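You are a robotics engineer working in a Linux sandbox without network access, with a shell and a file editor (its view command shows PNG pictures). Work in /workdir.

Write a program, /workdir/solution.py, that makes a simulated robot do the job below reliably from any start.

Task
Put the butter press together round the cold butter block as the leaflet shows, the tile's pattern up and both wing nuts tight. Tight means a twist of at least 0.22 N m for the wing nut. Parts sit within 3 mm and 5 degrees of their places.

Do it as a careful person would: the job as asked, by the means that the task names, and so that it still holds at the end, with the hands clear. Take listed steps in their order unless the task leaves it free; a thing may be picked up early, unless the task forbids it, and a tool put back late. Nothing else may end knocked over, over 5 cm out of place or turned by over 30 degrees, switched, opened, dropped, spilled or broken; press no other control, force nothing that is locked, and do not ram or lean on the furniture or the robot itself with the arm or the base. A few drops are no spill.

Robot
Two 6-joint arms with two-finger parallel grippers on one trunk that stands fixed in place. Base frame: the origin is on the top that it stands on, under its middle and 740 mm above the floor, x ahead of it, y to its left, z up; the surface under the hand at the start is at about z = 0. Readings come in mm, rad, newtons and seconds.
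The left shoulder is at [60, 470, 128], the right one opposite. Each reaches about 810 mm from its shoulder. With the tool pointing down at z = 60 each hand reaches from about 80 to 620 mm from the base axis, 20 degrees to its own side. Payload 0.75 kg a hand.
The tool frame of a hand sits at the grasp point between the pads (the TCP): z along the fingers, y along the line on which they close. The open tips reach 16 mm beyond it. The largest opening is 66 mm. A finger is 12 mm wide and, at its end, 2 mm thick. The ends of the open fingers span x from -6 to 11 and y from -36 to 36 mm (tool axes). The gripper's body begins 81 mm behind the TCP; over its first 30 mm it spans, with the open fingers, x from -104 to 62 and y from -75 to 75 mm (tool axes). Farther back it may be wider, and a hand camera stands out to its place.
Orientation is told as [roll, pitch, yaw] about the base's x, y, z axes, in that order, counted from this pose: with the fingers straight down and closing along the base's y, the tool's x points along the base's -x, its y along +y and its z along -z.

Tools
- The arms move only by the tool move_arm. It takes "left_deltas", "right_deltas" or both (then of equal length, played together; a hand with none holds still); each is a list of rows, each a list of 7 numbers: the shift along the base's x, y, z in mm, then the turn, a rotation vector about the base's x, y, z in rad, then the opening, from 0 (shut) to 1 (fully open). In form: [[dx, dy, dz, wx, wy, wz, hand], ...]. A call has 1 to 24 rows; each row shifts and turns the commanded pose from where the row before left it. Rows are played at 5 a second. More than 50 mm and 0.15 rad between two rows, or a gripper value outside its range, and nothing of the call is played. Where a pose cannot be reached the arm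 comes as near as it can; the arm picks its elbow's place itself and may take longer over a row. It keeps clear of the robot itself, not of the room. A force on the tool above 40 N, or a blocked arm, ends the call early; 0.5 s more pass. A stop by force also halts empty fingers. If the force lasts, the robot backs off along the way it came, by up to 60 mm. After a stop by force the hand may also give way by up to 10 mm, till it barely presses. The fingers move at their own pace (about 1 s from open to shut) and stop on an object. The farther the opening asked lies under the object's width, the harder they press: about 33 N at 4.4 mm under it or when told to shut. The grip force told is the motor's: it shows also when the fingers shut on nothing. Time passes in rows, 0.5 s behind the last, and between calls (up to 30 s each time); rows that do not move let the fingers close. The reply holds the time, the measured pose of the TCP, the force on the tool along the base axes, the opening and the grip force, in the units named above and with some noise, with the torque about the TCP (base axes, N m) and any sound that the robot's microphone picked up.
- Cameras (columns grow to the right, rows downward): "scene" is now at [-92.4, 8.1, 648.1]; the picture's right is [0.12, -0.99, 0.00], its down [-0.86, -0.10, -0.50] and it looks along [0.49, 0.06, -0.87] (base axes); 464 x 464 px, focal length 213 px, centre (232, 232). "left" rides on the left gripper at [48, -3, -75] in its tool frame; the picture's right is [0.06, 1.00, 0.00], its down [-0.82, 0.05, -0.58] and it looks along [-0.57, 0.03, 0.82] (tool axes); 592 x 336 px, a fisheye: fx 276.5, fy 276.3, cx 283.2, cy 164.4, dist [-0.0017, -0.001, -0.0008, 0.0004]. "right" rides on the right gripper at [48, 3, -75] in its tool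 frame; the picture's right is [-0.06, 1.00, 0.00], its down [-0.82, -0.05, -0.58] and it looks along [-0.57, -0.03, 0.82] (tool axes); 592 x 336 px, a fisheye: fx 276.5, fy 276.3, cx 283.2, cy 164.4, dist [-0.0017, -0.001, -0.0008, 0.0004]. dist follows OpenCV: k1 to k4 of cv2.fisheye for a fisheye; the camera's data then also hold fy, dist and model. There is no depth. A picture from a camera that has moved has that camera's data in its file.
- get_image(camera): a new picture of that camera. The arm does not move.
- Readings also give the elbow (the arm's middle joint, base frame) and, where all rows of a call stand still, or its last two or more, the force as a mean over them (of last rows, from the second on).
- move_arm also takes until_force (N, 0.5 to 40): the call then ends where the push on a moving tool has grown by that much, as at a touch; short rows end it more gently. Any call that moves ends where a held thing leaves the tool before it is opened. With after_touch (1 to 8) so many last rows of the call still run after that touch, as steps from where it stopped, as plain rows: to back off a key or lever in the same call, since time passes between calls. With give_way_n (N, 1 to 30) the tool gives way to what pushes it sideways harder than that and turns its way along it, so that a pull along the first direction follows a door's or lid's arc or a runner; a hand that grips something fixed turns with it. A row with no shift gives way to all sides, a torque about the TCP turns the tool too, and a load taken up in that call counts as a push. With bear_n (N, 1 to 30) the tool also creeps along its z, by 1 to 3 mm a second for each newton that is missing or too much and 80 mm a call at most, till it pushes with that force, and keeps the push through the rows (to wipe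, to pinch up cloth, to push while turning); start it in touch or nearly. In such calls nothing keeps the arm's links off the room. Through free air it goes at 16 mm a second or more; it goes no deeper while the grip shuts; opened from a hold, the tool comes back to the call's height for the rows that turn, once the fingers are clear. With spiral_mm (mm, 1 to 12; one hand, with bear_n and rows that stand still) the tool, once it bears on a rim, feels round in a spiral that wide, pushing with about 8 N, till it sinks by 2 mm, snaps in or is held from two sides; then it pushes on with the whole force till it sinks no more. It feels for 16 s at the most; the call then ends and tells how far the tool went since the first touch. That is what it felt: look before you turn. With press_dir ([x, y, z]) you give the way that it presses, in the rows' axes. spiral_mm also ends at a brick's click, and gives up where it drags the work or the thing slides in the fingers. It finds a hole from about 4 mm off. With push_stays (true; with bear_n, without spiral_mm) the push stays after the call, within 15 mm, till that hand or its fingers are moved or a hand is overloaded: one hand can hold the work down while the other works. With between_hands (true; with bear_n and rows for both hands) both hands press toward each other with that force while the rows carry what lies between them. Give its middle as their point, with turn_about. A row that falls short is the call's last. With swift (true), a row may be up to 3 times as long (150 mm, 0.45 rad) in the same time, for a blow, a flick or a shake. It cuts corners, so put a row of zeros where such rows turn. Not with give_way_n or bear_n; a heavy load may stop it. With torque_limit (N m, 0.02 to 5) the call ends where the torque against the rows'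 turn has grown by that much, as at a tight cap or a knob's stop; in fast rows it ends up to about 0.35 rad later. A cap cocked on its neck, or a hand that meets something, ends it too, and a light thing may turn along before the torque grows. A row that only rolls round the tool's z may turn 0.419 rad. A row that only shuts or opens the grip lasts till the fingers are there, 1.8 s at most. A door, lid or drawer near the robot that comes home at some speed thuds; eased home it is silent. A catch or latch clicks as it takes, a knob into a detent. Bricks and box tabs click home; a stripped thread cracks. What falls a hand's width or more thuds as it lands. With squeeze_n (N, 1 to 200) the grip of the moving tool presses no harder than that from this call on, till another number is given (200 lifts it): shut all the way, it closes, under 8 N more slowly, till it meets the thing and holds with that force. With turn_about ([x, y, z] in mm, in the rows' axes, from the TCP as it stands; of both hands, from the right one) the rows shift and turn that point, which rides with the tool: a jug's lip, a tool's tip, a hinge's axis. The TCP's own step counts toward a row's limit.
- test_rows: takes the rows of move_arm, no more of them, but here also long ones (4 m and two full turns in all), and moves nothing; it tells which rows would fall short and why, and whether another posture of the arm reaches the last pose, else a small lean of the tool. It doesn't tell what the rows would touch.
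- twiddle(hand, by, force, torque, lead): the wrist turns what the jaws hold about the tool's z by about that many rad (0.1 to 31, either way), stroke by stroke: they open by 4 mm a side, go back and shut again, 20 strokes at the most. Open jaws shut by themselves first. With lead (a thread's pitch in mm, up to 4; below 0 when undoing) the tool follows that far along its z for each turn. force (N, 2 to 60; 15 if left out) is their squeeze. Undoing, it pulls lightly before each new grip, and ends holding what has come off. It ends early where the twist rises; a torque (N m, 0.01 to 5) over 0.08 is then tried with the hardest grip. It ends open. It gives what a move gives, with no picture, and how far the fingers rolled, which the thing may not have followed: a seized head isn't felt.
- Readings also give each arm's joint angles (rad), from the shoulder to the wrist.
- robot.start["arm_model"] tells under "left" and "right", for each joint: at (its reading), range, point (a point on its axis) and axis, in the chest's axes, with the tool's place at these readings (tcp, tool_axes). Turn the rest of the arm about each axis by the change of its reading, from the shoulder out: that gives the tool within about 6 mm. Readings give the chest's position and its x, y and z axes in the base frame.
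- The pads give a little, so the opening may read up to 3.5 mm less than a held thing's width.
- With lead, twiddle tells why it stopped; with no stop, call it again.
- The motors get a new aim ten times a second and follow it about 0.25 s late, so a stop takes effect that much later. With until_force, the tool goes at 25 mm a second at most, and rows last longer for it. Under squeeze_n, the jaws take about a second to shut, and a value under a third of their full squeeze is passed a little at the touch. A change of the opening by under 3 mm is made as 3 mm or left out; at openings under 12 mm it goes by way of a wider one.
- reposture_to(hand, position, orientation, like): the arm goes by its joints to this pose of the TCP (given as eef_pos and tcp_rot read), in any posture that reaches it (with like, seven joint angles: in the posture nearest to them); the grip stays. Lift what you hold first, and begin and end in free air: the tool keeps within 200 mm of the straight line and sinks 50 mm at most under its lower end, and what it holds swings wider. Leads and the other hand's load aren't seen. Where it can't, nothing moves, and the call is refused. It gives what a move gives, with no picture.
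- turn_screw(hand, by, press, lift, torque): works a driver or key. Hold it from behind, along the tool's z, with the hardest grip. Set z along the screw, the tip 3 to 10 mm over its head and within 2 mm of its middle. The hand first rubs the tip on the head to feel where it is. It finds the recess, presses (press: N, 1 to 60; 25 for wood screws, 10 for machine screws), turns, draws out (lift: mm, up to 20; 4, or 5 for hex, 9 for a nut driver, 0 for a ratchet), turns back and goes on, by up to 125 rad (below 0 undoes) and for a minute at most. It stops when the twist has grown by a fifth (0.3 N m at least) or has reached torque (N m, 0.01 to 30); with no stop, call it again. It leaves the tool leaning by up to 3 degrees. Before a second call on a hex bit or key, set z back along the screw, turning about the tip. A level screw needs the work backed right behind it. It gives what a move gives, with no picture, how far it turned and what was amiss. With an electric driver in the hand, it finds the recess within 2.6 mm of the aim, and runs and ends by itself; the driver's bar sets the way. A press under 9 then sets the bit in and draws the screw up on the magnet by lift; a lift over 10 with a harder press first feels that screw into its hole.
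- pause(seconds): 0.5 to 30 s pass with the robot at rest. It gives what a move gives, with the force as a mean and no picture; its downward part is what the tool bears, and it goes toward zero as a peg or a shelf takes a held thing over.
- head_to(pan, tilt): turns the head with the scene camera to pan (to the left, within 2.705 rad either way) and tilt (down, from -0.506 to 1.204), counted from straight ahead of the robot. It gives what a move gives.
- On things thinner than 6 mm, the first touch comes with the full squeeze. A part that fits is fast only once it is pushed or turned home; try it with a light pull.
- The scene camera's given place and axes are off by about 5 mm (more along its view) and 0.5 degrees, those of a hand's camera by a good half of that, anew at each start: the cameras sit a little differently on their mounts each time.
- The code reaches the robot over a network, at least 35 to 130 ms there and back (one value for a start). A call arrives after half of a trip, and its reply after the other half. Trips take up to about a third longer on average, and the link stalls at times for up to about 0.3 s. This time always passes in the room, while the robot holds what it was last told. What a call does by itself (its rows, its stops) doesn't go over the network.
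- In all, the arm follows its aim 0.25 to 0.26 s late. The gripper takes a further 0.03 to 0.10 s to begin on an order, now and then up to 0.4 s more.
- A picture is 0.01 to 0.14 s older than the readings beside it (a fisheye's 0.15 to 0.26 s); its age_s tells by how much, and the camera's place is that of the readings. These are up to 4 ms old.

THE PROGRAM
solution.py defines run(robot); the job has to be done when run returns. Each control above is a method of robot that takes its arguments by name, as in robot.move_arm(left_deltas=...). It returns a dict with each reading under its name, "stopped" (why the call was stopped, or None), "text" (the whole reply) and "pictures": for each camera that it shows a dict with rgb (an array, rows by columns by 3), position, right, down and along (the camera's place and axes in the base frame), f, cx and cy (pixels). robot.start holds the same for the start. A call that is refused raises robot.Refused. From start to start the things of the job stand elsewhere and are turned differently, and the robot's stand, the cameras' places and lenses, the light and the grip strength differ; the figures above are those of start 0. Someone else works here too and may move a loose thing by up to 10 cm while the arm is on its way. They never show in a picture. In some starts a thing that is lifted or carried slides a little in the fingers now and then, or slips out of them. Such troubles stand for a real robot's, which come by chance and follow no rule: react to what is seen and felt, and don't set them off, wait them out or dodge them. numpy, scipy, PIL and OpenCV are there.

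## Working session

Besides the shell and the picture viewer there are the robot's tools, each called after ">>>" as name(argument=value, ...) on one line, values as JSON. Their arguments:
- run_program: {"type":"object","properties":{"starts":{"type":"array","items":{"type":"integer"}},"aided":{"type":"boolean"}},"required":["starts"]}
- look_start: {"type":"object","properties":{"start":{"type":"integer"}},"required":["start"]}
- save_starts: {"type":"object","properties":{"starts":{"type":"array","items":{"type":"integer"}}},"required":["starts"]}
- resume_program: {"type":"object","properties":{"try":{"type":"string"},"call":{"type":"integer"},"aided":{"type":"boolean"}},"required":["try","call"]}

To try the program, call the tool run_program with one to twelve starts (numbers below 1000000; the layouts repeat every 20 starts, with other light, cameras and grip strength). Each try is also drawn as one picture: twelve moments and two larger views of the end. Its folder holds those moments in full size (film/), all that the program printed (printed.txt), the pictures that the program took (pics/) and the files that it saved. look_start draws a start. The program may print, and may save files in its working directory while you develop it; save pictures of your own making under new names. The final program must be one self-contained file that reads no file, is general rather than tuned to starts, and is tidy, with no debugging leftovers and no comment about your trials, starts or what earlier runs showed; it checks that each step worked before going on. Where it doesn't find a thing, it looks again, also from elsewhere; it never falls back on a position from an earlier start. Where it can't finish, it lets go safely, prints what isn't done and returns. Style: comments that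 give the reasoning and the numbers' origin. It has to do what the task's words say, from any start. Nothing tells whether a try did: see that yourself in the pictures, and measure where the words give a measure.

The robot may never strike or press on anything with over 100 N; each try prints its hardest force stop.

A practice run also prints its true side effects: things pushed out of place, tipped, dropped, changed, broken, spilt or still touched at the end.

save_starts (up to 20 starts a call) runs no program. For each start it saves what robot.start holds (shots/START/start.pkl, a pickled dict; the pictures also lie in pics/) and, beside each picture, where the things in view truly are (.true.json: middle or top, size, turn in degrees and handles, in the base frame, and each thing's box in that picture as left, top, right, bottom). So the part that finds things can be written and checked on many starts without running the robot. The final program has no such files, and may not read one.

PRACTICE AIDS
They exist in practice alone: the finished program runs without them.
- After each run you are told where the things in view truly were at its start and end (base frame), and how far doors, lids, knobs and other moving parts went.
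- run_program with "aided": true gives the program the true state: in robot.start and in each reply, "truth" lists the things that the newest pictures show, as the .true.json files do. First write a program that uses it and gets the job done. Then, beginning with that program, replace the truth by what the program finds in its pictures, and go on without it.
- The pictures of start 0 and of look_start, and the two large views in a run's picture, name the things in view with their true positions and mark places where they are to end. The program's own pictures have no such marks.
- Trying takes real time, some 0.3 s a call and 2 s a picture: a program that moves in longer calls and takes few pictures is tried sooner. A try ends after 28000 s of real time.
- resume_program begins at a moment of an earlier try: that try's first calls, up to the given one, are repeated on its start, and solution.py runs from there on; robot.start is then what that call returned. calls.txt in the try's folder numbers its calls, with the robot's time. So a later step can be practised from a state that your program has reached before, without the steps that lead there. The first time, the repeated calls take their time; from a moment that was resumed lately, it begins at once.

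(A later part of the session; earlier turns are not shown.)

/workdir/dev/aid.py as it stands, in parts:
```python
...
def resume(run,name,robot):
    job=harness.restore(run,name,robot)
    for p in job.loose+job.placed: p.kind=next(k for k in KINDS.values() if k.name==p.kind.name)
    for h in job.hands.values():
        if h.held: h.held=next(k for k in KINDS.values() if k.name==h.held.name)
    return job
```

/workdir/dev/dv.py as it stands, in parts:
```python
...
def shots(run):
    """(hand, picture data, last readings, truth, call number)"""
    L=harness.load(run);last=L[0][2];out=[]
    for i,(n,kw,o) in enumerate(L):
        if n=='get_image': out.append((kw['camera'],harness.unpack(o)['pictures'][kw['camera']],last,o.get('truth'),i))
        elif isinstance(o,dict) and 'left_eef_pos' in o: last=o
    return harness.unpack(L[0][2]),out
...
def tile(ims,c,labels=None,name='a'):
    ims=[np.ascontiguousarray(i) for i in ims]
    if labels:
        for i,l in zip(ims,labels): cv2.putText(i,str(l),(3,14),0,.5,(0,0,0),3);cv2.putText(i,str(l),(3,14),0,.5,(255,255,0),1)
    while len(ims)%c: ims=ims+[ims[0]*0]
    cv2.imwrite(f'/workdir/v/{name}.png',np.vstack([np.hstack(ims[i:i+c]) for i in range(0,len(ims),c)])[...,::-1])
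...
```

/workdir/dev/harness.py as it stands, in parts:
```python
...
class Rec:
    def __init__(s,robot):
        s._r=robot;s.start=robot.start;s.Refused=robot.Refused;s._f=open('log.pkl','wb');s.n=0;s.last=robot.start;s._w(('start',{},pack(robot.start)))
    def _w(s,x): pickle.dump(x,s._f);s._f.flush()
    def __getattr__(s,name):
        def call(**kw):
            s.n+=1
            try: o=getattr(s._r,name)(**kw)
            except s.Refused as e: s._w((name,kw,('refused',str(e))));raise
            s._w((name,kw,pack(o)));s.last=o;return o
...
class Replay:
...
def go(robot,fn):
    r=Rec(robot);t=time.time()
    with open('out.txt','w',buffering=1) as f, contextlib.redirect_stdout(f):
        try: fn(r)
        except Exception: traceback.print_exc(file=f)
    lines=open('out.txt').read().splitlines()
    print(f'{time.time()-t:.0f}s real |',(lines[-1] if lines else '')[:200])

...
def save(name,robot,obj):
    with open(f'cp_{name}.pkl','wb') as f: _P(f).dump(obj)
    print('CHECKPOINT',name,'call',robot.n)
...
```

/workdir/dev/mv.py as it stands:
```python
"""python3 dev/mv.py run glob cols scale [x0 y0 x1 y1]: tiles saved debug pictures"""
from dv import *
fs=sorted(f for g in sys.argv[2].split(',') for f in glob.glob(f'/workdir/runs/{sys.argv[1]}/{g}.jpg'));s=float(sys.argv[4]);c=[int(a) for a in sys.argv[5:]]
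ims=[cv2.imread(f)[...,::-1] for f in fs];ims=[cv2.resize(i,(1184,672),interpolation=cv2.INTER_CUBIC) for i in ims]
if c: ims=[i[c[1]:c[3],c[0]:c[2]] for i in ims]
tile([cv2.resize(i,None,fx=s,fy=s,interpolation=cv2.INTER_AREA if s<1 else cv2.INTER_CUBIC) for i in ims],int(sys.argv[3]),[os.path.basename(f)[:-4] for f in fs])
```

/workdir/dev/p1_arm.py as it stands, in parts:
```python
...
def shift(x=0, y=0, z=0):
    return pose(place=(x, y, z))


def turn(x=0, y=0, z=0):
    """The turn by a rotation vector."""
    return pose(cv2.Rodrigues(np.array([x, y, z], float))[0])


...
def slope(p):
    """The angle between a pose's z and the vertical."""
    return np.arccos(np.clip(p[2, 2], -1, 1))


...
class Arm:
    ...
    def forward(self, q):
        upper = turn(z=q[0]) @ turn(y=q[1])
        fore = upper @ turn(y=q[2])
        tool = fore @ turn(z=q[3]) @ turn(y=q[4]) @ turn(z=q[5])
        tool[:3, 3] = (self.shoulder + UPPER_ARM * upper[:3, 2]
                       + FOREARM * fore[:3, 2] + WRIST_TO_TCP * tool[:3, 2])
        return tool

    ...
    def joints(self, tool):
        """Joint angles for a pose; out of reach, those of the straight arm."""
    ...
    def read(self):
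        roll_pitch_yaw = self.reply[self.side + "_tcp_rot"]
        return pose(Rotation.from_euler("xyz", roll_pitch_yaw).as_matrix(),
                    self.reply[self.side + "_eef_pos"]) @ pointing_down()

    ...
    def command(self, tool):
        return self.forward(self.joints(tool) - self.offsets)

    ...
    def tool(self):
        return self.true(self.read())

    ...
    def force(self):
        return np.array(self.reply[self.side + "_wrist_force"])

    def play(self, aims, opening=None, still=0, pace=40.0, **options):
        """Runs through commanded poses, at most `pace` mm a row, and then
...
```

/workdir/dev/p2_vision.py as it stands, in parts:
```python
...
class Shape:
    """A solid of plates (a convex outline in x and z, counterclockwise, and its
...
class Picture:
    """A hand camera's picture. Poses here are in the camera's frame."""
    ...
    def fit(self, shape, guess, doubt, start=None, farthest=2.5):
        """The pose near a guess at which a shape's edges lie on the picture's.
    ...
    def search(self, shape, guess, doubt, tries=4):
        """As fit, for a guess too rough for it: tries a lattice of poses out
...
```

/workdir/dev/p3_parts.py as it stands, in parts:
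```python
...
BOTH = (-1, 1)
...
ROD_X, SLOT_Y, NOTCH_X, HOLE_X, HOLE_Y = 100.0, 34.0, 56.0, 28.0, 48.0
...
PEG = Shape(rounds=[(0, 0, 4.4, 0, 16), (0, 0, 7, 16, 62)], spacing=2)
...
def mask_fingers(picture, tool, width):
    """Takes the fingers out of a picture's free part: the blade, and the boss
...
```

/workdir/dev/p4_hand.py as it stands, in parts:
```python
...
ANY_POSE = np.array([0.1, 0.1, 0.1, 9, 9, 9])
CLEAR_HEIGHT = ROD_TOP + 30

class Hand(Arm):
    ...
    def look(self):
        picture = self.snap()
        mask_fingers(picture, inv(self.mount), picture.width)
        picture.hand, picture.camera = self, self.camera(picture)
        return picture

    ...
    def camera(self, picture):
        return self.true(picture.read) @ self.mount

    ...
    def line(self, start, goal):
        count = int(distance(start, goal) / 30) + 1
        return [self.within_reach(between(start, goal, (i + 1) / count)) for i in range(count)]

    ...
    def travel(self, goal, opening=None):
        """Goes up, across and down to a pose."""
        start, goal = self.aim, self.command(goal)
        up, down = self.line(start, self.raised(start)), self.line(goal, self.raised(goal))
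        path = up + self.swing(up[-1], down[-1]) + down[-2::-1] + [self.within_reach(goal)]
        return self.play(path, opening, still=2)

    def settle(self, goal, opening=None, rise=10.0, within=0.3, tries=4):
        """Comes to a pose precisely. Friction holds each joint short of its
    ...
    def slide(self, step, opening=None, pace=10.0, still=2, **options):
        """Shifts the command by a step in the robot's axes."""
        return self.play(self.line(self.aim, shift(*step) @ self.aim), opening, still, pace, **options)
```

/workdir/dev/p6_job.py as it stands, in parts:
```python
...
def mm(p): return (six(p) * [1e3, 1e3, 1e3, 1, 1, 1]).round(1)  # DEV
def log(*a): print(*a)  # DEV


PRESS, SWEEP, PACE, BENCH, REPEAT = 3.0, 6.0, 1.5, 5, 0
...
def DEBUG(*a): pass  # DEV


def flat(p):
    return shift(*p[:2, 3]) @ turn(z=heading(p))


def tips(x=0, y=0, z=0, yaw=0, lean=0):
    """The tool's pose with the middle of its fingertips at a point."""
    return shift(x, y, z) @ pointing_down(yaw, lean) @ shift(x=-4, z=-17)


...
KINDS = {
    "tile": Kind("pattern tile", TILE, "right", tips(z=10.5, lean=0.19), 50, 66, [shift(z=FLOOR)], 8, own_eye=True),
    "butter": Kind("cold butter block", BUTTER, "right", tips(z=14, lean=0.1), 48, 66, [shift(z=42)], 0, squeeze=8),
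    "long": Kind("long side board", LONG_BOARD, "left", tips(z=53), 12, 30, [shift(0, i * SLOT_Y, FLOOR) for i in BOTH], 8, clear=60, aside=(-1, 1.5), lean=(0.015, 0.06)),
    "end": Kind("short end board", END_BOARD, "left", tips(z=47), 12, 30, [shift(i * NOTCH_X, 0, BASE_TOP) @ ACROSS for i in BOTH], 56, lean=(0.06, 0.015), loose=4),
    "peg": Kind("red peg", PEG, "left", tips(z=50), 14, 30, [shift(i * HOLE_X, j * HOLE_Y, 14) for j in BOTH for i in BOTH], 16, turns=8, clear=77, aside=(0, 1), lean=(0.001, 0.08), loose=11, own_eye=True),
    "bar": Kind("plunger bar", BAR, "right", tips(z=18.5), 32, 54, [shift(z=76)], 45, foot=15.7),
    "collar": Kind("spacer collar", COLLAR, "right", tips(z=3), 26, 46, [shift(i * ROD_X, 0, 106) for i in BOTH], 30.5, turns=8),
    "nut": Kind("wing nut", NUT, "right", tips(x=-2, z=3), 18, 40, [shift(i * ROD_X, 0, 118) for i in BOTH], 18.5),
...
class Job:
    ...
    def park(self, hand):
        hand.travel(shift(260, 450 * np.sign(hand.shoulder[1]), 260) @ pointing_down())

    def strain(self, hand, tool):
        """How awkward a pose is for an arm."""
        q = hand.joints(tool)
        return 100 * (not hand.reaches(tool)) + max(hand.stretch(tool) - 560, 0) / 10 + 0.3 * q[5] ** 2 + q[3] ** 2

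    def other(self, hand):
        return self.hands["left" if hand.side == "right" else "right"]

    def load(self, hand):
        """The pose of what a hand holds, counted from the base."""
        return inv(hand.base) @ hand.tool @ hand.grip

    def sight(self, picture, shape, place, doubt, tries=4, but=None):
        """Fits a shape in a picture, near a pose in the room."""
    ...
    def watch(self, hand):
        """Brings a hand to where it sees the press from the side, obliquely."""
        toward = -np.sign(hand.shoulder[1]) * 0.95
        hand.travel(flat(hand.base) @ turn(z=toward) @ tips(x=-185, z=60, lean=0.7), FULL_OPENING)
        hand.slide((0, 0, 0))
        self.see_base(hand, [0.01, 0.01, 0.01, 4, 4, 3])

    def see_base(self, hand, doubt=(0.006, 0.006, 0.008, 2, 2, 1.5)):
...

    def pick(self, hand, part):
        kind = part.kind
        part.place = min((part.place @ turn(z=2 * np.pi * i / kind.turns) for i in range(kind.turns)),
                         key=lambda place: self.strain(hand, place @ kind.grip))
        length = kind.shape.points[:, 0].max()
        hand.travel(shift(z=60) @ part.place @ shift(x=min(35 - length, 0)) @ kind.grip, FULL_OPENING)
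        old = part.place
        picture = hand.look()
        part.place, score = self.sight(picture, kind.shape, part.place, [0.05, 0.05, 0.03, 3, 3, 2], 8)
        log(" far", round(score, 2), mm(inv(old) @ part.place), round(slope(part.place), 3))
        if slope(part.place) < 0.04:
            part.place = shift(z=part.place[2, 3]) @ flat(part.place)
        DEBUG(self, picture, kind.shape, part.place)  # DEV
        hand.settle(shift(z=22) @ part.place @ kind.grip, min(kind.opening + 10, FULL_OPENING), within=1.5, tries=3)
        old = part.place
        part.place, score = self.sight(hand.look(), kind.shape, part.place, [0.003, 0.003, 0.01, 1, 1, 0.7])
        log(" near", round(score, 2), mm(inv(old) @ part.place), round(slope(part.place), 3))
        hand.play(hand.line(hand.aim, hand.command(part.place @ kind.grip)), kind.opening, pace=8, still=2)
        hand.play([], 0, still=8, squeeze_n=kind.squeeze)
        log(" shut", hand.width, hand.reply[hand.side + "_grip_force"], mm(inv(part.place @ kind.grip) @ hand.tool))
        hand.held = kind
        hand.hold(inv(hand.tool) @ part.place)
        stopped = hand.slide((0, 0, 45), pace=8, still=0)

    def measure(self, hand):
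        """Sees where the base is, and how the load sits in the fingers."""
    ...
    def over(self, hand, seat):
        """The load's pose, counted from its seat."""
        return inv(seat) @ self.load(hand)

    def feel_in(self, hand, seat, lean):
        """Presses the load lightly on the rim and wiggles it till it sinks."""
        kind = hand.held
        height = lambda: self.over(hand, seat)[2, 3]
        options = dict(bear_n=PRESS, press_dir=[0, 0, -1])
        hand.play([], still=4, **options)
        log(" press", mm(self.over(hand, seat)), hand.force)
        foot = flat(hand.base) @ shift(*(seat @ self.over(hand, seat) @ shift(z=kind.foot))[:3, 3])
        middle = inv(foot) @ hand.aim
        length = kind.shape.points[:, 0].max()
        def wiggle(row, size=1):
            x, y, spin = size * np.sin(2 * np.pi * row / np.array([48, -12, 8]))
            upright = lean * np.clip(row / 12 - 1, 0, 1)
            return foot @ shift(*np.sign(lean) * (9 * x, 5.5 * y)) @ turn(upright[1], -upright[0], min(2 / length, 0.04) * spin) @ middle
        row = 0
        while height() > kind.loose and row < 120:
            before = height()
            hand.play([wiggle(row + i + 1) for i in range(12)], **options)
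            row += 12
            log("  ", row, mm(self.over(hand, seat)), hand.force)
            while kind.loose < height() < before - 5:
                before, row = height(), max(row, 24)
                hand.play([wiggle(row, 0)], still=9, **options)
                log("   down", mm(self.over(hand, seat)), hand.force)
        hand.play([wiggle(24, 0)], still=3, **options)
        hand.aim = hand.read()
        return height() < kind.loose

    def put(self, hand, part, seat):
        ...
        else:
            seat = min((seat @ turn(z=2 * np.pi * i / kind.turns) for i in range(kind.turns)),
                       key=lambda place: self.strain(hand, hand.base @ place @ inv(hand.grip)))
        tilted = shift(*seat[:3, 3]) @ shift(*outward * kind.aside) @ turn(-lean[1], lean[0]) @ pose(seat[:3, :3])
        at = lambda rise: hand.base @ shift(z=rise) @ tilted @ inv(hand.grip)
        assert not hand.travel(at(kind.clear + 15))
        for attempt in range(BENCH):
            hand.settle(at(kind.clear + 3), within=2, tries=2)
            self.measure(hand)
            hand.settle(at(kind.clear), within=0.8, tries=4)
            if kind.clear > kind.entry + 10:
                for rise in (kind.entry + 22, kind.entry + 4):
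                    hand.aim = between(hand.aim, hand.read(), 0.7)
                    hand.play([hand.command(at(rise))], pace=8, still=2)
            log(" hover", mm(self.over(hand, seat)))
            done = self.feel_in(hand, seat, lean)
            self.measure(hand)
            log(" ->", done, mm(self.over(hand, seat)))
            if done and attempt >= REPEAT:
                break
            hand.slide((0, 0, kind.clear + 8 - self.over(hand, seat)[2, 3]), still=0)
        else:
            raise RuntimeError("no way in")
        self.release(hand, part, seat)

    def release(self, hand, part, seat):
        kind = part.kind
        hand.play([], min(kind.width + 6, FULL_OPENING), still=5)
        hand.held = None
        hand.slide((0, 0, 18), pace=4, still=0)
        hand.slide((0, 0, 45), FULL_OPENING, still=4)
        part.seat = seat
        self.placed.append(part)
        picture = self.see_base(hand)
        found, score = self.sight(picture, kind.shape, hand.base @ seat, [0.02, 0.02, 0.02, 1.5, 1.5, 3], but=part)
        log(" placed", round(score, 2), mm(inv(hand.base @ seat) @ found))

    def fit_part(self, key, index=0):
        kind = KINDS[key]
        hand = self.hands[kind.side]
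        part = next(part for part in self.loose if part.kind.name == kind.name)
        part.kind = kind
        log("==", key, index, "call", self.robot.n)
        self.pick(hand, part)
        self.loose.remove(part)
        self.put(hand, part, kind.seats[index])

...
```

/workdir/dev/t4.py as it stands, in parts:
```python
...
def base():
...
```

View /workdir/v/a.png

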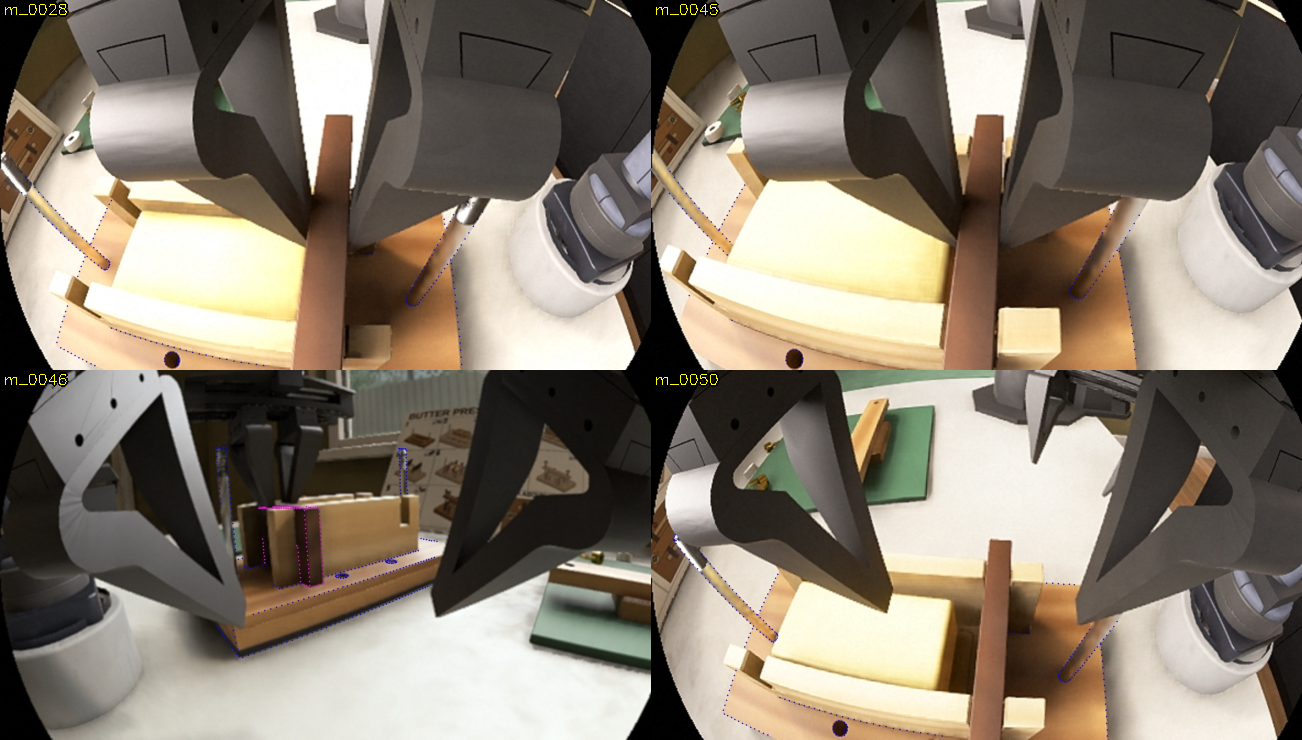

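```bash
cd /workdir
python3 - <<'E'
s=open('dev/harness.py').read()
s=s.replace("            try: o=getattr(s._r,name)(**kw)\n","            t=time.time()\n            try: o=getattr(s._r,name)(**kw);s.spent[name]=s.spent.get(name,0)+time.time()-t\n").replace("s._r=robot;","s._r=robot;s.spent={};")
s=s.replace("print(f'{time.time()-t:.0f}s real |',","print(f'{time.time()-t:.0f}s real',{k[:4]:round(v) for k,v in r.spent.items()},'|',")
open('dev/harness.py','w').write(s)

s=open('dev/p4_hand.py').read()
s+='''
    def rise(self, height, pace=8.0):
        """Lifts the tool by a height, as read: the first of it only takes the push off."""
        goal = self.tool[2, 3] + height
        for _ in range(3):
            missing = goal - self.tool[2, 3]
            if missing > 1 and self.slide((0, 0, missing + 5), pace=pace, still=0):
                break
'''
open('dev/p4_hand.py','w').write(s)

s=open('dev/p6_job.py').read()
a=s.index('    def pick(');b=s.index('        hand.play(hand.line(hand.aim, hand.command(part.place @ kind.grip))')
s=s[:a]+'''    def pick(self, hand, part):
        kind = part.kind
        part.place = min((part.place @ turn(z=2 * np.pi * i / kind.turns) for i in range(kind.turns)),
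                         key=lambda place: self.strain(hand, place @ kind.grip))
        length = kind.shape.points[:, 0].max()
        view = min((shift(z=60) @ part.place @ turn(z=a) @ shift(x=min(45 - length, 0)) @ kind.grip for a in (-0.6, 0.6)),
                   key=lambda tool: self.strain(hand, tool))
        hand.travel(view, FULL_OPENING)
        old = part.place
        picture = hand.look()
        part.place, score = self.sight(picture, kind.shape, part.place, [0.05, 0.05, 0.03, 3, 3, 2], 8)
        log(" far", round(score, 2), mm(inv(old) @ part.place), round(slope(part.place), 3))
        if slope(part.place) < 0.04:
            part.place = shift(z=part.place[2, 3]) @ flat(part.place)
        DEBUG(self, picture, kind.shape, part.place)  # DEV
        hand.settle(shift(z=22) @ part.place @ kind.grip, min(kind.opening + 10, FULL_OPENING), within=1.5, tries=3)
        old = part.place
        part.place, score = self.sight(hand.look(), kind.shape, part.place, [0.002, 0.002, 0.01, 1, 1, 0.3])
        log(" near", round(score, 2), mm(inv(old) @ part.place), round(slope(part.place), 3))
'''+s[b:]
s=s.replace('''        stopped = hand.slide((0, 0, 45), pace=8, still=0)
''','''        hand.rise(35)
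''')
s=s.replace('''            hand.play([wiggle(row + i + 1) for i in range(12)], **options)
            row += 12
            log("  ", row, mm(self.over(hand, seat)), hand.force)
            while kind.loose < height() < before - 5:
                before, row = height(), max(row, 24)
                hand.play([wiggle(row, 0)], still=9, **options)
                log("   down", mm(self.over(hand, seat)), hand.force)
        hand.play([wiggle(24, 0)], still=3, **options)
        hand.aim = hand.read()
        return height() < kind.loose
''','''            hand.play([wiggle(row + i + 1) for i in range(6)], **options)
            row += 6
            trace.append(round(height(), 1))
            while kind.loose < height() < before - 5:
                before, row = height(), max(row, 24)
                hand.play([wiggle(row, 0)], still=4, **options)
                trace.append(f"d{height():.1f}")
        log("  ", *trace)
        hand.play([shift(z=max(hand.force[2], 0) / 2) @ wiggle(24, 0)], pace=3, still=1)
        hand.aim = hand.read()
        return height() < kind.loose
''').replace("        row = 0\n","        row = 0\n        trace = []\n")
a=s.index('    def release(');b=s.index('    def fit_part(')
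s=s[:a]+'''    def release(self, hand, part, seat):
        kind = part.kind
        hand.play([], min(kind.width + 4, FULL_OPENING), still=5)
        hand.held = None
        hand.rise(18, pace=5)
        hand.slide((0, 0, 45), FULL_OPENING, still=4)
        part.seat = seat
        self.placed.append(part)
        for eye in (hand, self.other(hand)):
            picture = self.see_base(eye)
            found, score = self.sight(picture, kind.shape, eye.base @ seat, [0.02, 0.02, 0.02, 1.5, 1.5, 3], but=part)
            DEBUG(self, picture, kind.shape, found)  # DEV
            log(" placed", round(score, 2), mm(inv(eye.base @ seat) @ found))

'''+s[b:]
s=s.replace("lean=(0.06, 0.015), loose=4)","lean=(0.06, 0.015), loose=22)").replace("tips(z=47)","tips(z=45)").replace("tips(z=53)","tips(z=54)")
s=s.replace('''            self.measure(hand)
            log(" ->", done''','''            if REPEAT: self.measure(hand)  # DEV
            log(" ->", done''')
s=s.replace("hand.slide((0, 0, kind.clear + 8 - self.over(hand, seat)[2, 3]), still=0)","hand.rise(kind.clear + 3 - self.over(hand, seat)[2, 3])")
open('dev/p6_job.py','w').write(s)
E
cat > solution.py <<'E'
import sys; sys.path.insert(0,'/workdir/dev')
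from aid import *
def main(robot):
    job=resume('021_start17','long',robot);R,L=job.hands['right'],job.hands['left']
    p6_job.BENCH=2
    job.fit_part('end',0)
    job.fit_part('end',1)
    harness.save('end',robot,job)
    job.fit_part('peg',0)
    job.fit_part('peg',2)
    print('done')
def run(robot): harness.go(robot,main)
E
```

```text
(no output)
```

>>> resume_program(try="021_start17", call=223)

```text
start 17: the program ran to its end; ended at 630 s after 128 calls; force stops 0; side effects: none; picture: runs/023_start17/film.png
truly, at the start (base frame, mm): butter press base middle [340.0, 10.0, 68.0], turned 167.0 degrees; pattern tile middle [145.0, -294.0, 10.0], turned 1.0 degrees; cold butter block middle [149.0, -202.0, 17.0], turned 146.0 degrees; long side board middle [254.0, 360.0, 40.0], turned -109.0 degrees; short end board middle [382.0, 351.0, 36.0], turned -109.0 degrees; spacer collar middle [481.0, -198.0, 14.0], turned 157.0 degrees; long side board middle [309.0, 342.0, 40.0], turned -109.0 degrees; short end board middle [353.0, 228.0, 36.0], turned -109.0 degrees; red peg middle [464.0, 357.0, 39.0], turned 71.0 degrees; red peg middle [453.0, 323.0, 39.0], turned 71.0 degrees; red peg middle [441.0, 289.0, 39.0], turned 71.0 degrees; red peg middle [430.0, 255.0, 39.0], turned 71.0 degrees; plunger bar middle [316.0, -312.0, 23.0], turned 92.0 degrees; wing nut middle [466.0, -251.0, 17.0], turned 140.0 degrees; wing nut middle [519.0, -385.0, 9.0], turned -39.0 degrees; green parts board middle [339.0, 300.0, 12.0], turned -109.0 degrees
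truly, at the end (base frame, mm): butter press base middle [240.0, -7.0, 68.0], turned 170.0 degrees; cold butter block middle [239.0, -8.0, 59.0], turned -10.0 degrees; long side board middle [245.0, 26.0, 54.0], turned -10.0 degrees; short end board middle [184.0, 2.0, 58.0], turned -100.0 degrees; spacer collar middle [481.0, -198.0, 14.0], turned 157.0 degrees; long side board middle [233.0, -41.0, 54.0], turned -10.0 degrees; short end board middle [294.0, -17.0, 58.0], turned -100.0 degrees; spacer collar middle [520.0, -307.0, 10.0], turned -142.0 degrees; red peg middle [204.0, -50.0, 43.0], turned 93.0 degrees; red peg middle [221.0, 44.0, 43.0], turned -21.0 degrees; red peg middle [429.0, 255.0, 39.0], turned 71.0 degrees; plunger bar middle [316.0, -312.0, 23.0], turned 92.0 degrees; wing nut middle [466.0, -251.0, 17.0], turned 140.0 degrees; wing nut middle [519.0, -385.0, 9.0], turned -39.0 degrees; green parts board middle [339.0, 300.0, 12.0], turned -109.0 degrees; green parts board middle [370.0, -322.0, 4.0], turned -90.0 degrees
292s real {'move': 268, 'get_': 19} | done
```

```bash
cd /workdir && cut -c1-130 runs/023_start17/out.txt | sed 's/  */ /g' | head -75
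```

```text
== end 0 call 0
 far 0.87 [ 2.8 1.1 11.6 -0.8 -3.6 -0.8] 0.003
 near 0.86 [ 2.6 -0.1 1.1 0.7 0.3 0. ] 0.003
 shut 10.9 30.8 [ 2.2 3.2 0.9 1.1 -0. 0.3]
 held 0.57 [-16.3 -6.7 24.3 1. 0.9 4.5]
 hover [ 59.1 -16.3 5.5 -0.1 -0.1 61.9]
 press [ 59. -16.4 3.3 -0.4 -0. 53.3] [-1. -0.5 2.4]
 30.6 d29.1 15.2
 -> True [-10.5 10.3 -7.9 0.2 -0.5 11. ]
 placed 0.9 [-1.6 11.8 3. 0.7 0.1 -2. ]
 placed 0.74 [-29.3 -52.3 45.3 -0.8 -0. 3.8]
== end 1 call 28
 far 0.82 [-5. -5.9 9.4 -0.5 -3.5 -1.2] 0.008
 near 0.76 [ 6. 0.1 -1. 0.3 0.6 -0.1] 0.006
 shut 10.9 30.9 [ 0. 2.2 2.3 0.4 -0.3 0. ]
 held 0.64 [ 1.9 29.2 13.3 -0.8 -0.2 -0.1]
 hover [-59.6 -13.4 0.6 0.2 1.2 60.9]
 press [-61.6 -14.5 0.2 -0.3 0.6 51.4] [ 6.1 -12.4 1.9]
 42.4 d27.4 d19.9
 -> True [ 4.2 -7.1 -13.8 -0.4 0.9 19.9]
 placed 0.84 [-8.5 11.1 1.2 1.5 0.1 -4.3]
 placed 0.88 [-48.5 -39.6 31.7 -1.3 -0.4 -3. ]
CHECKPOINT end call 57
== peg 0 call 57
 far 0.87 [ 24.6 -10.8 -0.1 -3.2 1.9 -2.3] 0.027
 near 0.74 [ 1.6 -1.2 0. -0.8 -1.5 -0.2] 0.002
 shut 12.5 30.7 [-0.9 6.6 7.1 1.3 1.4 1.4]
 held 0.78 [ 2.9 -146.4 0.2 10.9 0.8 -0.7]
 hover [ -6.9 -70. -3.3 -0.9 -1. 23.9]
 press [ -7.9 -66. -2.4 -0.9 -0.8 15.9] [ 2.2 -7.1 0.5]
 5.2
 -> True [-7.8 19.2 -2.9 -3.8 0.8 2.5]
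 placed 0.77 [-29. -33.2 -0. 4. -2.2 -9.8]
 placed 0.67 [17.2 9.5 0. -0. -0.4 -1.1]
== peg 2 call 86
 far 0.89 [-11.8 -16.5 0. -3.9 -0.1 -1.6] 0.02
 near 0.73 [ 1.7 -0.8 0. -1. 0.2 -0.2] 0.002
 shut 12.5 30.6 [-2.4 3.5 1.3 1.1 0.7 0.6]
 held 0.74 [ -2.7 -98.6 -0. 7.5 0. 4.2]
 hover [ -2.4 -75.7 -0.3 -1.6 0.3 19.9]
 press [ 1.7 -80.7 -0.5 -0.7 1.2 19. ] [ 1.4 -1.8 7.5]
 9.9
 -> False [-3.5 7.4 -8.3 -4.4 -0.8 11. ]
 held 0.73 [ -3.4 -197.4 -0.2 12.7 0.2 5.3]
 hover [ 2.5 -79.4 3.9 -1.5 1.3 21.2]
 press [ 3.4 -81.4 1.7 -0.7 1.8 18.6] [ 0.4 -3. 11.6]
 18.7 12.3 d9.7
 -> True [-0.9 16.6 10.1 -6.3 0.1 9.5]
 placed 0.68 [17. -2.9 0.1 1.7 2.3 -8.9]
 placed 0.0 [-0. -0. -0. 0. 0. 0.]
done
```

```bash
cd /workdir && ls runs/023_start17/*.jpg | xargs -n1 basename | tr '\n' ' '; python3 dev/mv.py 023_start17 'm_006*,m_007*,m_008*' 3 0.8 292 150 892 650
```

```text
m_0002.jpg m_0014.jpg m_0015.jpg m_0027.jpg m_0028.jpg m_0030.jpg m_0042.jpg m_0043.jpg m_0056.jpg m_0057.jpg m_0059.jpg m_0071.jpg m_0085.jpg m_0086.jpg m_0089.jpg m_0100.jpg m_0111.jpg m_0127.jpg m_0128.jpg 
```

View /workdir/v/a.png

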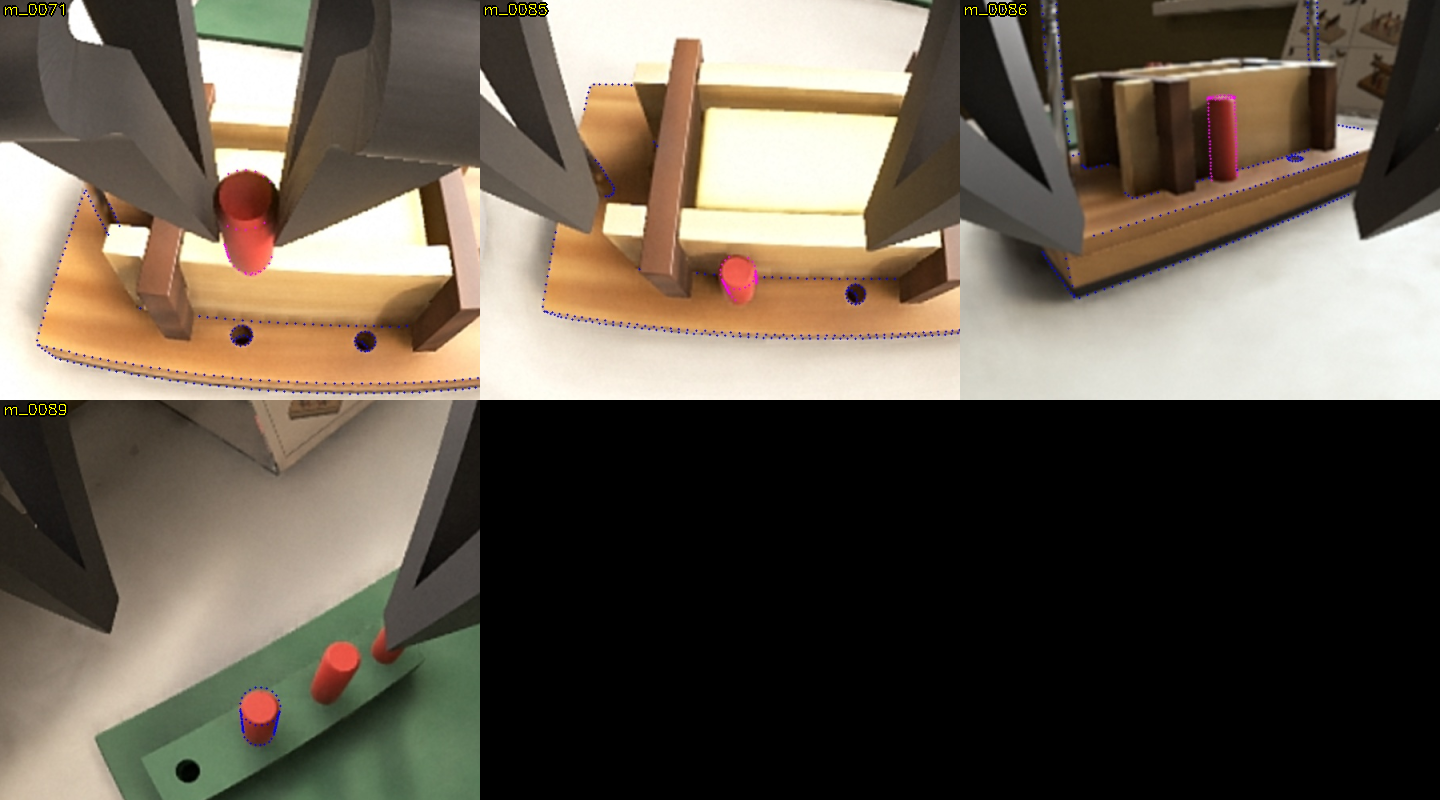

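```bash
cd /workdir
python3 - <<'E'
s=open('dev/p4_hand.py').read()
a=s.index('    def rise(')
s=s[:a]+'''    def rise(self, height, pace=8.0):
        """Lifts the tool straight up after a way down. The joints that turn
        round first cross their friction together, else the tool veers by 5 mm."""
        goal, q = self.tool[2, 3] + height, self.joints(self.aim)
        way = np.sign(np.round(self.joints(shift(z=10) @ self.aim) - q, 3))
        start = self.forward(q + way * TURN_ROUND)
        stopped = self.play([start] + self.line(start, shift(z=height) @ start), pace=pace, still=0)
        if not stopped and self.tool[2, 3] < goal - 3:
            stopped = self.slide((0, 0, goal - self.tool[2, 3]), pace=pace, still=0)
        return stopped
'''
s=s.replace("CLEAR_HEIGHT =","TURN_ROUND = np.array([0, 0.022, 0.008, 0, 0.008, 0])\nCLEAR_HEIGHT =")
open('dev/p4_hand.py','w').write(s)
s=open('dev/p6_job.py').read()
s=s.replace("j * HOLE_Y, 14) for j in BOTH for i in BOTH], 16,","j * HOLE_Y, 12) for j in BOTH for i in BOTH], 18,").replace("clear=77, aside=(0, 1), lean=(0.001, 0.08), loose=11","clear=79, aside=(0, 1), lean=(0.001, 0.08), loose=13.5")
s=s.replace("[shift(z=76)], 45, foot=15.7)","[shift(z=76)], 45, foot=15.7, lean=(0.01, 0.06), loose=7)").replace("30.5, turns=8)","30.5, turns=8, lean=(0.001, 0.08), loose=22, own_eye=True)")
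s=s.replace('''        hand.held = kind
''','''        assert abs(hand.width + 1 - kind.width) < 3
        hand.held = kind
''')
s=s.replace("            self.measure(hand)\n            hand.settle(at(kind.clear), within=0.8","            self.measure(hand)\n            if kind.shape is PEG: DEBUG(self, self.other(hand).look(), PEG, self.other(hand).base @ self.load(hand))  # DEV\n            hand.settle(at(kind.clear), within=0.8")
open('dev/p6_job.py','w').write(s)
E
cat > solution.py <<'E'
import sys; sys.path.insert(0,'/workdir/dev')
from aid import *
def main(robot):
    job=resume('023_start17','end',robot);R,L=job.hands['right'],job.hands['left']
    p6_job.BENCH=3
    for i in (0,1,2,3): job.fit_part('peg',i)
    job.park(R);job.watch(L)
    harness.save('pegs',robot,job)
    job.fit_part('bar',0)
    harness.save('bar',robot,job)
    print('done')
def run(robot): harness.go(robot,main)
E
sed -n '280p' runs/023_start17/calls.txt
```

```text
280 504.1 s get_image
```

>>> resume_program(try="023_start17", call=280)

```text
start 17: the program ran to its end; ended at 866 s after 204 calls; force stops 0; side effects: none; picture: runs/024_start17/film.png
truly, at the start (base frame, mm): butter press base middle [340.0, 10.0, 68.0], turned 167.0 degrees; pattern tile middle [145.0, -294.0, 10.0], turned 1.0 degrees; cold butter block middle [149.0, -202.0, 17.0], turned 146.0 degrees; long side board middle [254.0, 360.0, 40.0], turned -109.0 degrees; short end board middle [382.0, 351.0, 36.0], turned -109.0 degrees; spacer collar middle [481.0, -198.0, 14.0], turned 157.0 degrees; long side board middle [309.0, 342.0, 40.0], turned -109.0 degrees; short end board middle [353.0, 228.0, 36.0], turned -109.0 degrees; red peg middle [464.0, 357.0, 39.0],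 turned 71.0 degrees; red peg middle [453.0, 323.0, 39.0], turned 71.0 degrees; red peg middle [441.0, 289.0, 39.0], turned 71.0 degrees; red peg middle [430.0, 255.0, 39.0], turned 71.0 degrees; plunger bar middle [316.0, -312.0, 23.0], turned 92.0 degrees; wing nut middle [466.0, -251.0, 17.0], turned 140.0 degrees; wing nut middle [519.0, -385.0, 9.0], turned -39.0 degrees; green parts board middle [339.0, 300.0, 12.0], turned -109.0 degrees
truly, at the end (base frame, mm): butter press base middle [240.0, -7.0, 68.0], turned 170.0 degrees; long side board middle [246.0, 26.0, 54.0], turned -10.0 degrees; short end board middle [184.0, 1.0, 58.0], turned -100.0 degrees; spacer collar middle [481.0, -198.0, 14.0], turned 157.0 degrees; long side board middle [233.0, -41.0, 54.0], turned -10.0 degrees; short end board middle [295.0, -18.0, 58.0], turned -100.0 degrees; red peg middle [203.0, -50.0, 43.0], turned -179.0 degrees; red peg middle [258.0, -69.0, 60.0], turned 179.0 degrees; red peg middle [222.0, 47.0, 61.0], turned 2.0 degrees; red peg middle [279.0, 58.0, 37.0], turned -10.0 degrees; plunger bar middle [239.0, -8.0, 91.0], turned -10.0 degrees; wing nut middle [464.0, -249.0, 17.0], turned 140.0 degrees; green parts board middle [339.0, 300.0, 12.0], turned -109.0 degrees; green parts board middle [370.0, -322.0, 4.0], turned -90.0 degrees; butter press leaflet middle [640.0, -34.0, 133.0], turned -92.0 degrees
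496s real {'move': 453, 'get_': 30} | done
```

```bash
cd /workdir && cut -c1-130 runs/024_start17/out.txt | sed 's/  */ /g' | head -75
```

```text
== peg 0 call 0
 far 0.87 [ 25.1 -13.6 -0.1 -3.4 1.7 -1.8] 0.029
 near 0.74 [ 1.3 0.6 0. 1.2 -1.1 -0. ] 0.001
 shut 12.5 30.8 [-0.4 -0.2 0. 0.5 1.7 0.4]
 held 0.81 [ 3. -74.4 -0. 3. 0.2 -0.7]
 hover [ -3. -79.8 0.5 0.6 0.5 22.1]
 press [ -3.1 -77.8 -1.7 1.4 0.5 15.2] [ 2.3 -10. 3. ]
 13.5 13.2
 -> False [-7.3 22.3 -6.8 -2.4 1.1 14.3]
 held 0.72 [ 4.2 -95.6 0.2 4.1 0.2 -0.6]
 hover [ -2.8 -73.8 -1.2 0.4 -0.6 26.1]
 press [ -2.9 -70.8 -1.4 0.1 -0.2 17.4] [ 1.7 -7.9 1.8]
 11.9
 -> True [-13.1 29.2 -5. -5.4 0.5 8.3]
 placed 0.84 [ 4.2 12.9 0. -1.3 0.3 -2. ]
 placed 0.67 [16.9 7.8 0. 0.3 -0.4 0.9]
== peg 1 call 41
 far 0.89 [-12.8 -18.6 0. -3.6 -0.1 -1.8] 0.023
 near 0.74 [ 1.3 -0.3 0. -1.2 0.5 -0.2] 0.001
 shut 12.5 31.0 [-4.7 3.1 5.3 -0.4 1.1 1.4]
 base l 0.73 [ 1.1 0.1 -3.9 -1.5 -3.1 0.6]
 held 0.69 [ -4.7 -34.5 0. 3.3 -0.1 4.1]
 hover [ -0.1 -69.3 -7.4 -4.2 2.6 26.1]
 press [ -0.1 -70.3 -7.4 -4.4 2.4 24.7] [-0.8 0.2 3. ]
 19.7 d11.2
 -> True [-5.7 -2.4 -8.4 0.1 -3.8 11.2]
 placed 0.71 [-4.4 12.5 0. 0.9 -2.2 -1.2]
 placed 0.47 [ -0.1 40.6 -0.1 -6.3 -13.2 0.1]
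== peg 2 call 71
 far 0.89 [-11.9 -20. 0. -3.2 0.9 -1.2] 0.023
 near 0.75 [1.1 0.6 0. 1. 0.1 0. ] 0.001
 shut 12.5 30.6 [0.7 3.4 5.3 0.6 0.4 0.4]
 held 0.82 [ -3.7 -79.2 -0. 3.5 -0.2 -0.8]
 hover [ 2.5 -77.3 -4.6 -1.5 0.6 22.3]
 press [ 2.6 -79.3 -3.8 -1.5 0.7 16.3] [0.6 0.3 9. ]
 16.5 15.9 15.8 15.3 15.4 15.4 15.0 15.2 14.7 14.5 13.9 13.9 13.5
 -> False [-7.3 13.7 0. -2.6 -1.1 13.5]
 held 0.61 [ 5.2 -49.6 0.2 -2.9 0.1 -7.5]
 hover [ 3.3 -78.4 -2.5 -2.4 1.3 23. ]
 press [ 3.4 -78.5 -0.7 -1.7 1.5 15.1] [ 0.4 -1.4 1.4]
 9.0
 -> True [-0.5 -3.4 -0.9 -3.6 0.5 9.2]
 placed 0.72 [20.1 18.8 0. 2.2 3.5 -4.9]
 placed 0.0 [0. 0. 0. 0. 0. 0.]
== peg 3 call 125
 far 0.88 [ -9.2 -20.3 0. -3.3 0.4 -1.4] 0.022
 near 0.76 [ 0.7 0.4 -0. 0.6 0.5 0.1] 0.001
 shut 12.5 31.0 [-3.1 -2.2 7.2 0.2 0.2 -0.5]
 held 0.77 [ -1.7 -86.8 0. 3.1 -0.1 -0.8]
 hover [ -1.6 -78.3 -2.6 -2.5 -0.5 21.5]
 press [ 2.4 -82.2 -2.9 -1.1 0.5 17.2] [ 1.7 -3.4 11. ]
 16.9 17.0 16.9 16.7 16.3 16.6 16.0 15.5 14.8 14.8 13.6 9.5
 -> True [-0.7 14.9 -0.2 -7.7 -0.1 9.4]
 placed 0.64 [54.8 0.4 0. -4.8 1.6 -7.1]
 placed 0.0 [-0. -0. -0. 0. 0. 0.]
 base l 0.79 [-4.1 4.3 -1.3 4.2 -3.2 -1.6]
CHECKPOINT pegs call 168
== bar 0 call 168
 far 0.77 [ 1.6 -1.7 9.1 7.5 -2.3 0.2] 0.002
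 near 0.84 [-0.3 0.3 -1.8 0.3 -0. -0. ] 0.0
 shut 31.2 30.5 [ 3.5 0.2 -0.8 -0.7 0.2 1. ]
 base r 0.67 [ 0.4 -0.2 9.8 0. -4.6 -1.3]
 base l 0.79 [ 0.4 -5.5 4.9 2.5 -1.3 3.5]
 held 0.71 [ 0.3 -9.6 -4.3 -0.7 -0. 4.1]
 hover [-53.8 13.7 3.9 0.4 0.6 50.9]
 press [-52.9 12. 1.1 0.1 0.8 47.6] [2.8 4.4 9.6]
 47.9 47.8 47.7 47.6 47.6 47.3 47.6 30.9 d20.3 d12.0 d3.1
 -> True [ 0.7 0.6 -8.4 -4. 0.9 2.7]
 base r 0.72 [-6.5 6.8 8.8 -3.5 0. -2.2]
 placed 0.79 [14.4 4.6 -5.3 -0.6 0.5 1.2]
 placed 0.89 [ -5.3 11.8 -13.9 -0.6 0.2 3.6]
CHECKPOINT bar call 204
done
```

```bash
cd /workdir && ls runs/024_start17/*.jpg | xargs -n1 basename | tr '\n' ' '; cat > dev/t26.py <<'E'
from dv import *
st,S=shots('024_start17')
sel=[s for s in S if s[0]=='right'][:9]
ims=[];lab=[]
for h,d,last,_,i in sel:
    rgb=d['rgb'][::-1,::-1];r=(rgb[...,0].astype(int)-rgb[...,1]*2>10)&(rgb[...,0]>50)
    ims.append(cv2.resize((255*(rgb[20:220,200:360]/255)**.7).astype(np.uint8),None,fx=2,fy=2,interpolation=cv2.INTER_CUBIC));lab.append(i)
tile(ims[:8],4,lab)
E
python3 dev/t26.py
```

```text
m_0002.jpg m_0014.jpg m_0015.jpg m_0027.jpg m_0028.jpg m_0040.jpg m_0041.jpg m_0044.jpg m_0055.jpg m_0056.jpg m_0070.jpg m_0071.jpg m_0074.jpg m_0084.jpg m_0085.jpg m_0110.jpg m_0111.jpg m_0124.jpg m_0125.jpg m_0127.jpg m_0137.jpg m_0138.jpg m_0161.jpg m_0162.jpg m_0168.jpg m_0170.jpg m_0181.jpg m_0182.jpg m_0203.jpg m_0204.jpg 
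```

View /workdir/v/a.png

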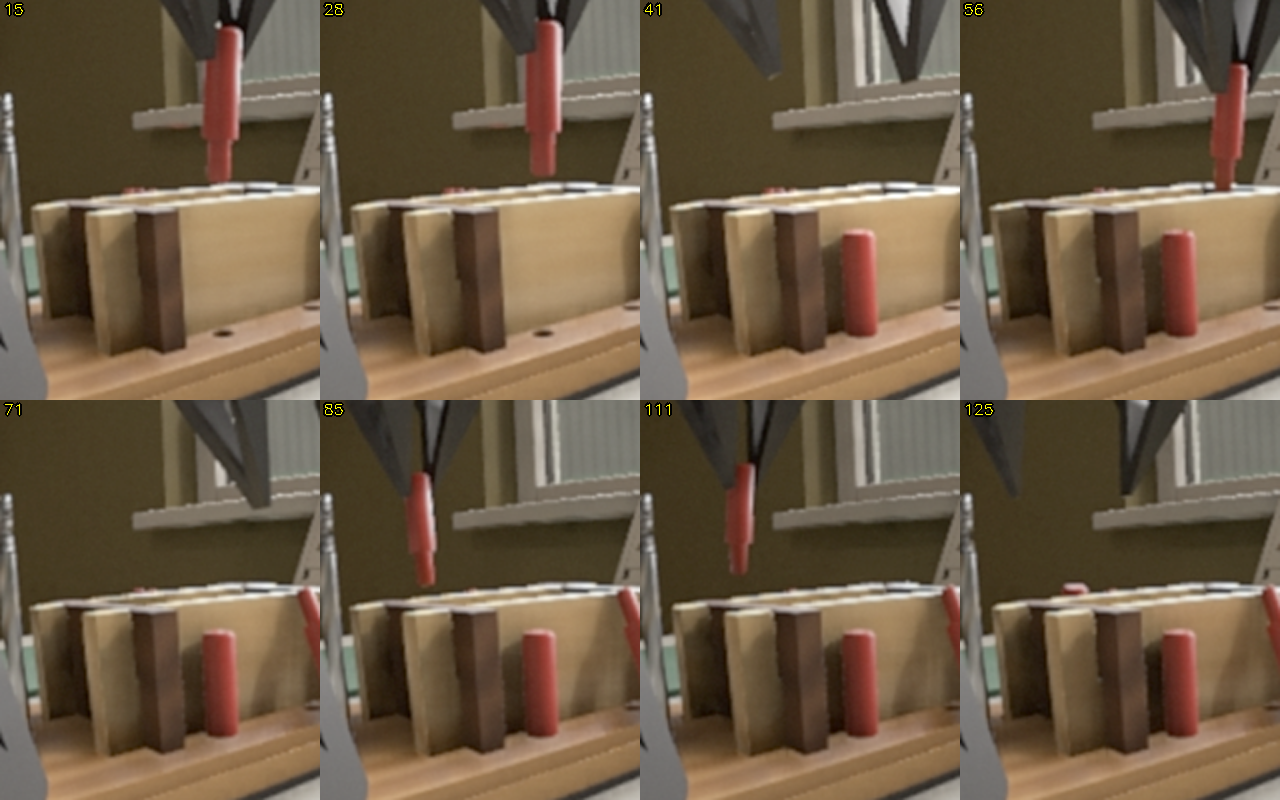

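```bash
cd /workdir && cat > dev/t27.py <<'E'
from dv import *
from aid import *
rp=harness.Replay('024_start17');job=resume('023_start17','end',rp);R,L=job.hands['right'],job.hands['left']
st,S=shots('024_start17')
def pic(i):
    h,d,last,_,_=next(s for s in S if s[4]==i);H=job.hands[h]
    for x in job.hands.values(): x.reply=last
    p=Picture(d);p.read,p.width=H.read(),H.width;mask_fingers(p,inv(H.mount),p.width);p.hand,p.camera=H,H.camera(p);return p
k=KINDS['peg']
for i in (15,28,56,85,111,138):
    p=pic(i);R.base,_=job.sight(p,BASE,R.base,[.006,.006,.008,2,2,1.5])
    G=R.base@inv(L.base)@L.tool@inv(k.grip);p.others=[]
    out=[]
    for r,rp_,l in ((7,4.4,16),(7,4.4,18),(6.8,4.4,18),(7,4,18),(7,4.7,18),(7,4.4,19)):
        sh=Shape(rounds=[(0,0,rp_,0,l),(0,0,r,l,62)],spacing=1.5)
        F,sc,_=p.search(sh,inv(p.camera)@G,[.006,.08,.001,4,.5,2]);F,sc,_=p.fit(sh,F,[.006,.08,.001,4,.5,2]);out.append((round(sc,2),round(p.spill,2)))
        if (r,rp_,l)==(7,4.4,18): best=mm(inv(G)@p.camera@F)
    print(i,out,best)
E
python3 dev/t27.py 2>&1 | sed 's/np.float64//g'
```

```text
15 [(0.69, (0.29)), (0.74, (0.21)), (0.73, (0.29)), (0.71, (0.41)), (0.77, (0.21)), (0.75, (0.42))] [  3.8 -48.7   0.   -1.3   0.2   2.4]
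28 [(0.67, (0.31)), (0.76, (0.37)), (0.72, (0.37)), (0.76, (0.5)), (0.79, (0.27)), (0.71, (0.44))] [  2.7 -81.7   0.    1.   -0.7   2.6]
56 [(0.67, (0.45)), (0.77, (0.54)), (0.76, (0.62)), (0.74, (0.46)), (0.78, (0.57)), (0.76, (0.67))] [  0.7 -73.5  -0.    4.2   0.4   3.2]
85 [(0.59, (0.5)), (0.7, (0.5)), (0.7, (0.63)), (0.67, (0.53)), (0.7, (0.42)), (0.74, (0.56))] [ -0.2 -43.1  -0.   -0.   -0.3   2. ]
111 [(0.71, (0.71)), (0.73, (0.65)), (0.71, (0.73)), (0.73, (0.77)), (0.74, (0.59)), (0.68, (0.67))] [  1.2 198.6  -0.2 -12.2  -0.6   4.5]
138 [(0.59, (0.52)), (0.69, (0.51)), (0.68, (0.79)), (0.67, (0.56)), (0.7, (0.43)), (0.7, (0.55))] [  1.3 -69.8   0.    0.1  -0.1   0.9]
```

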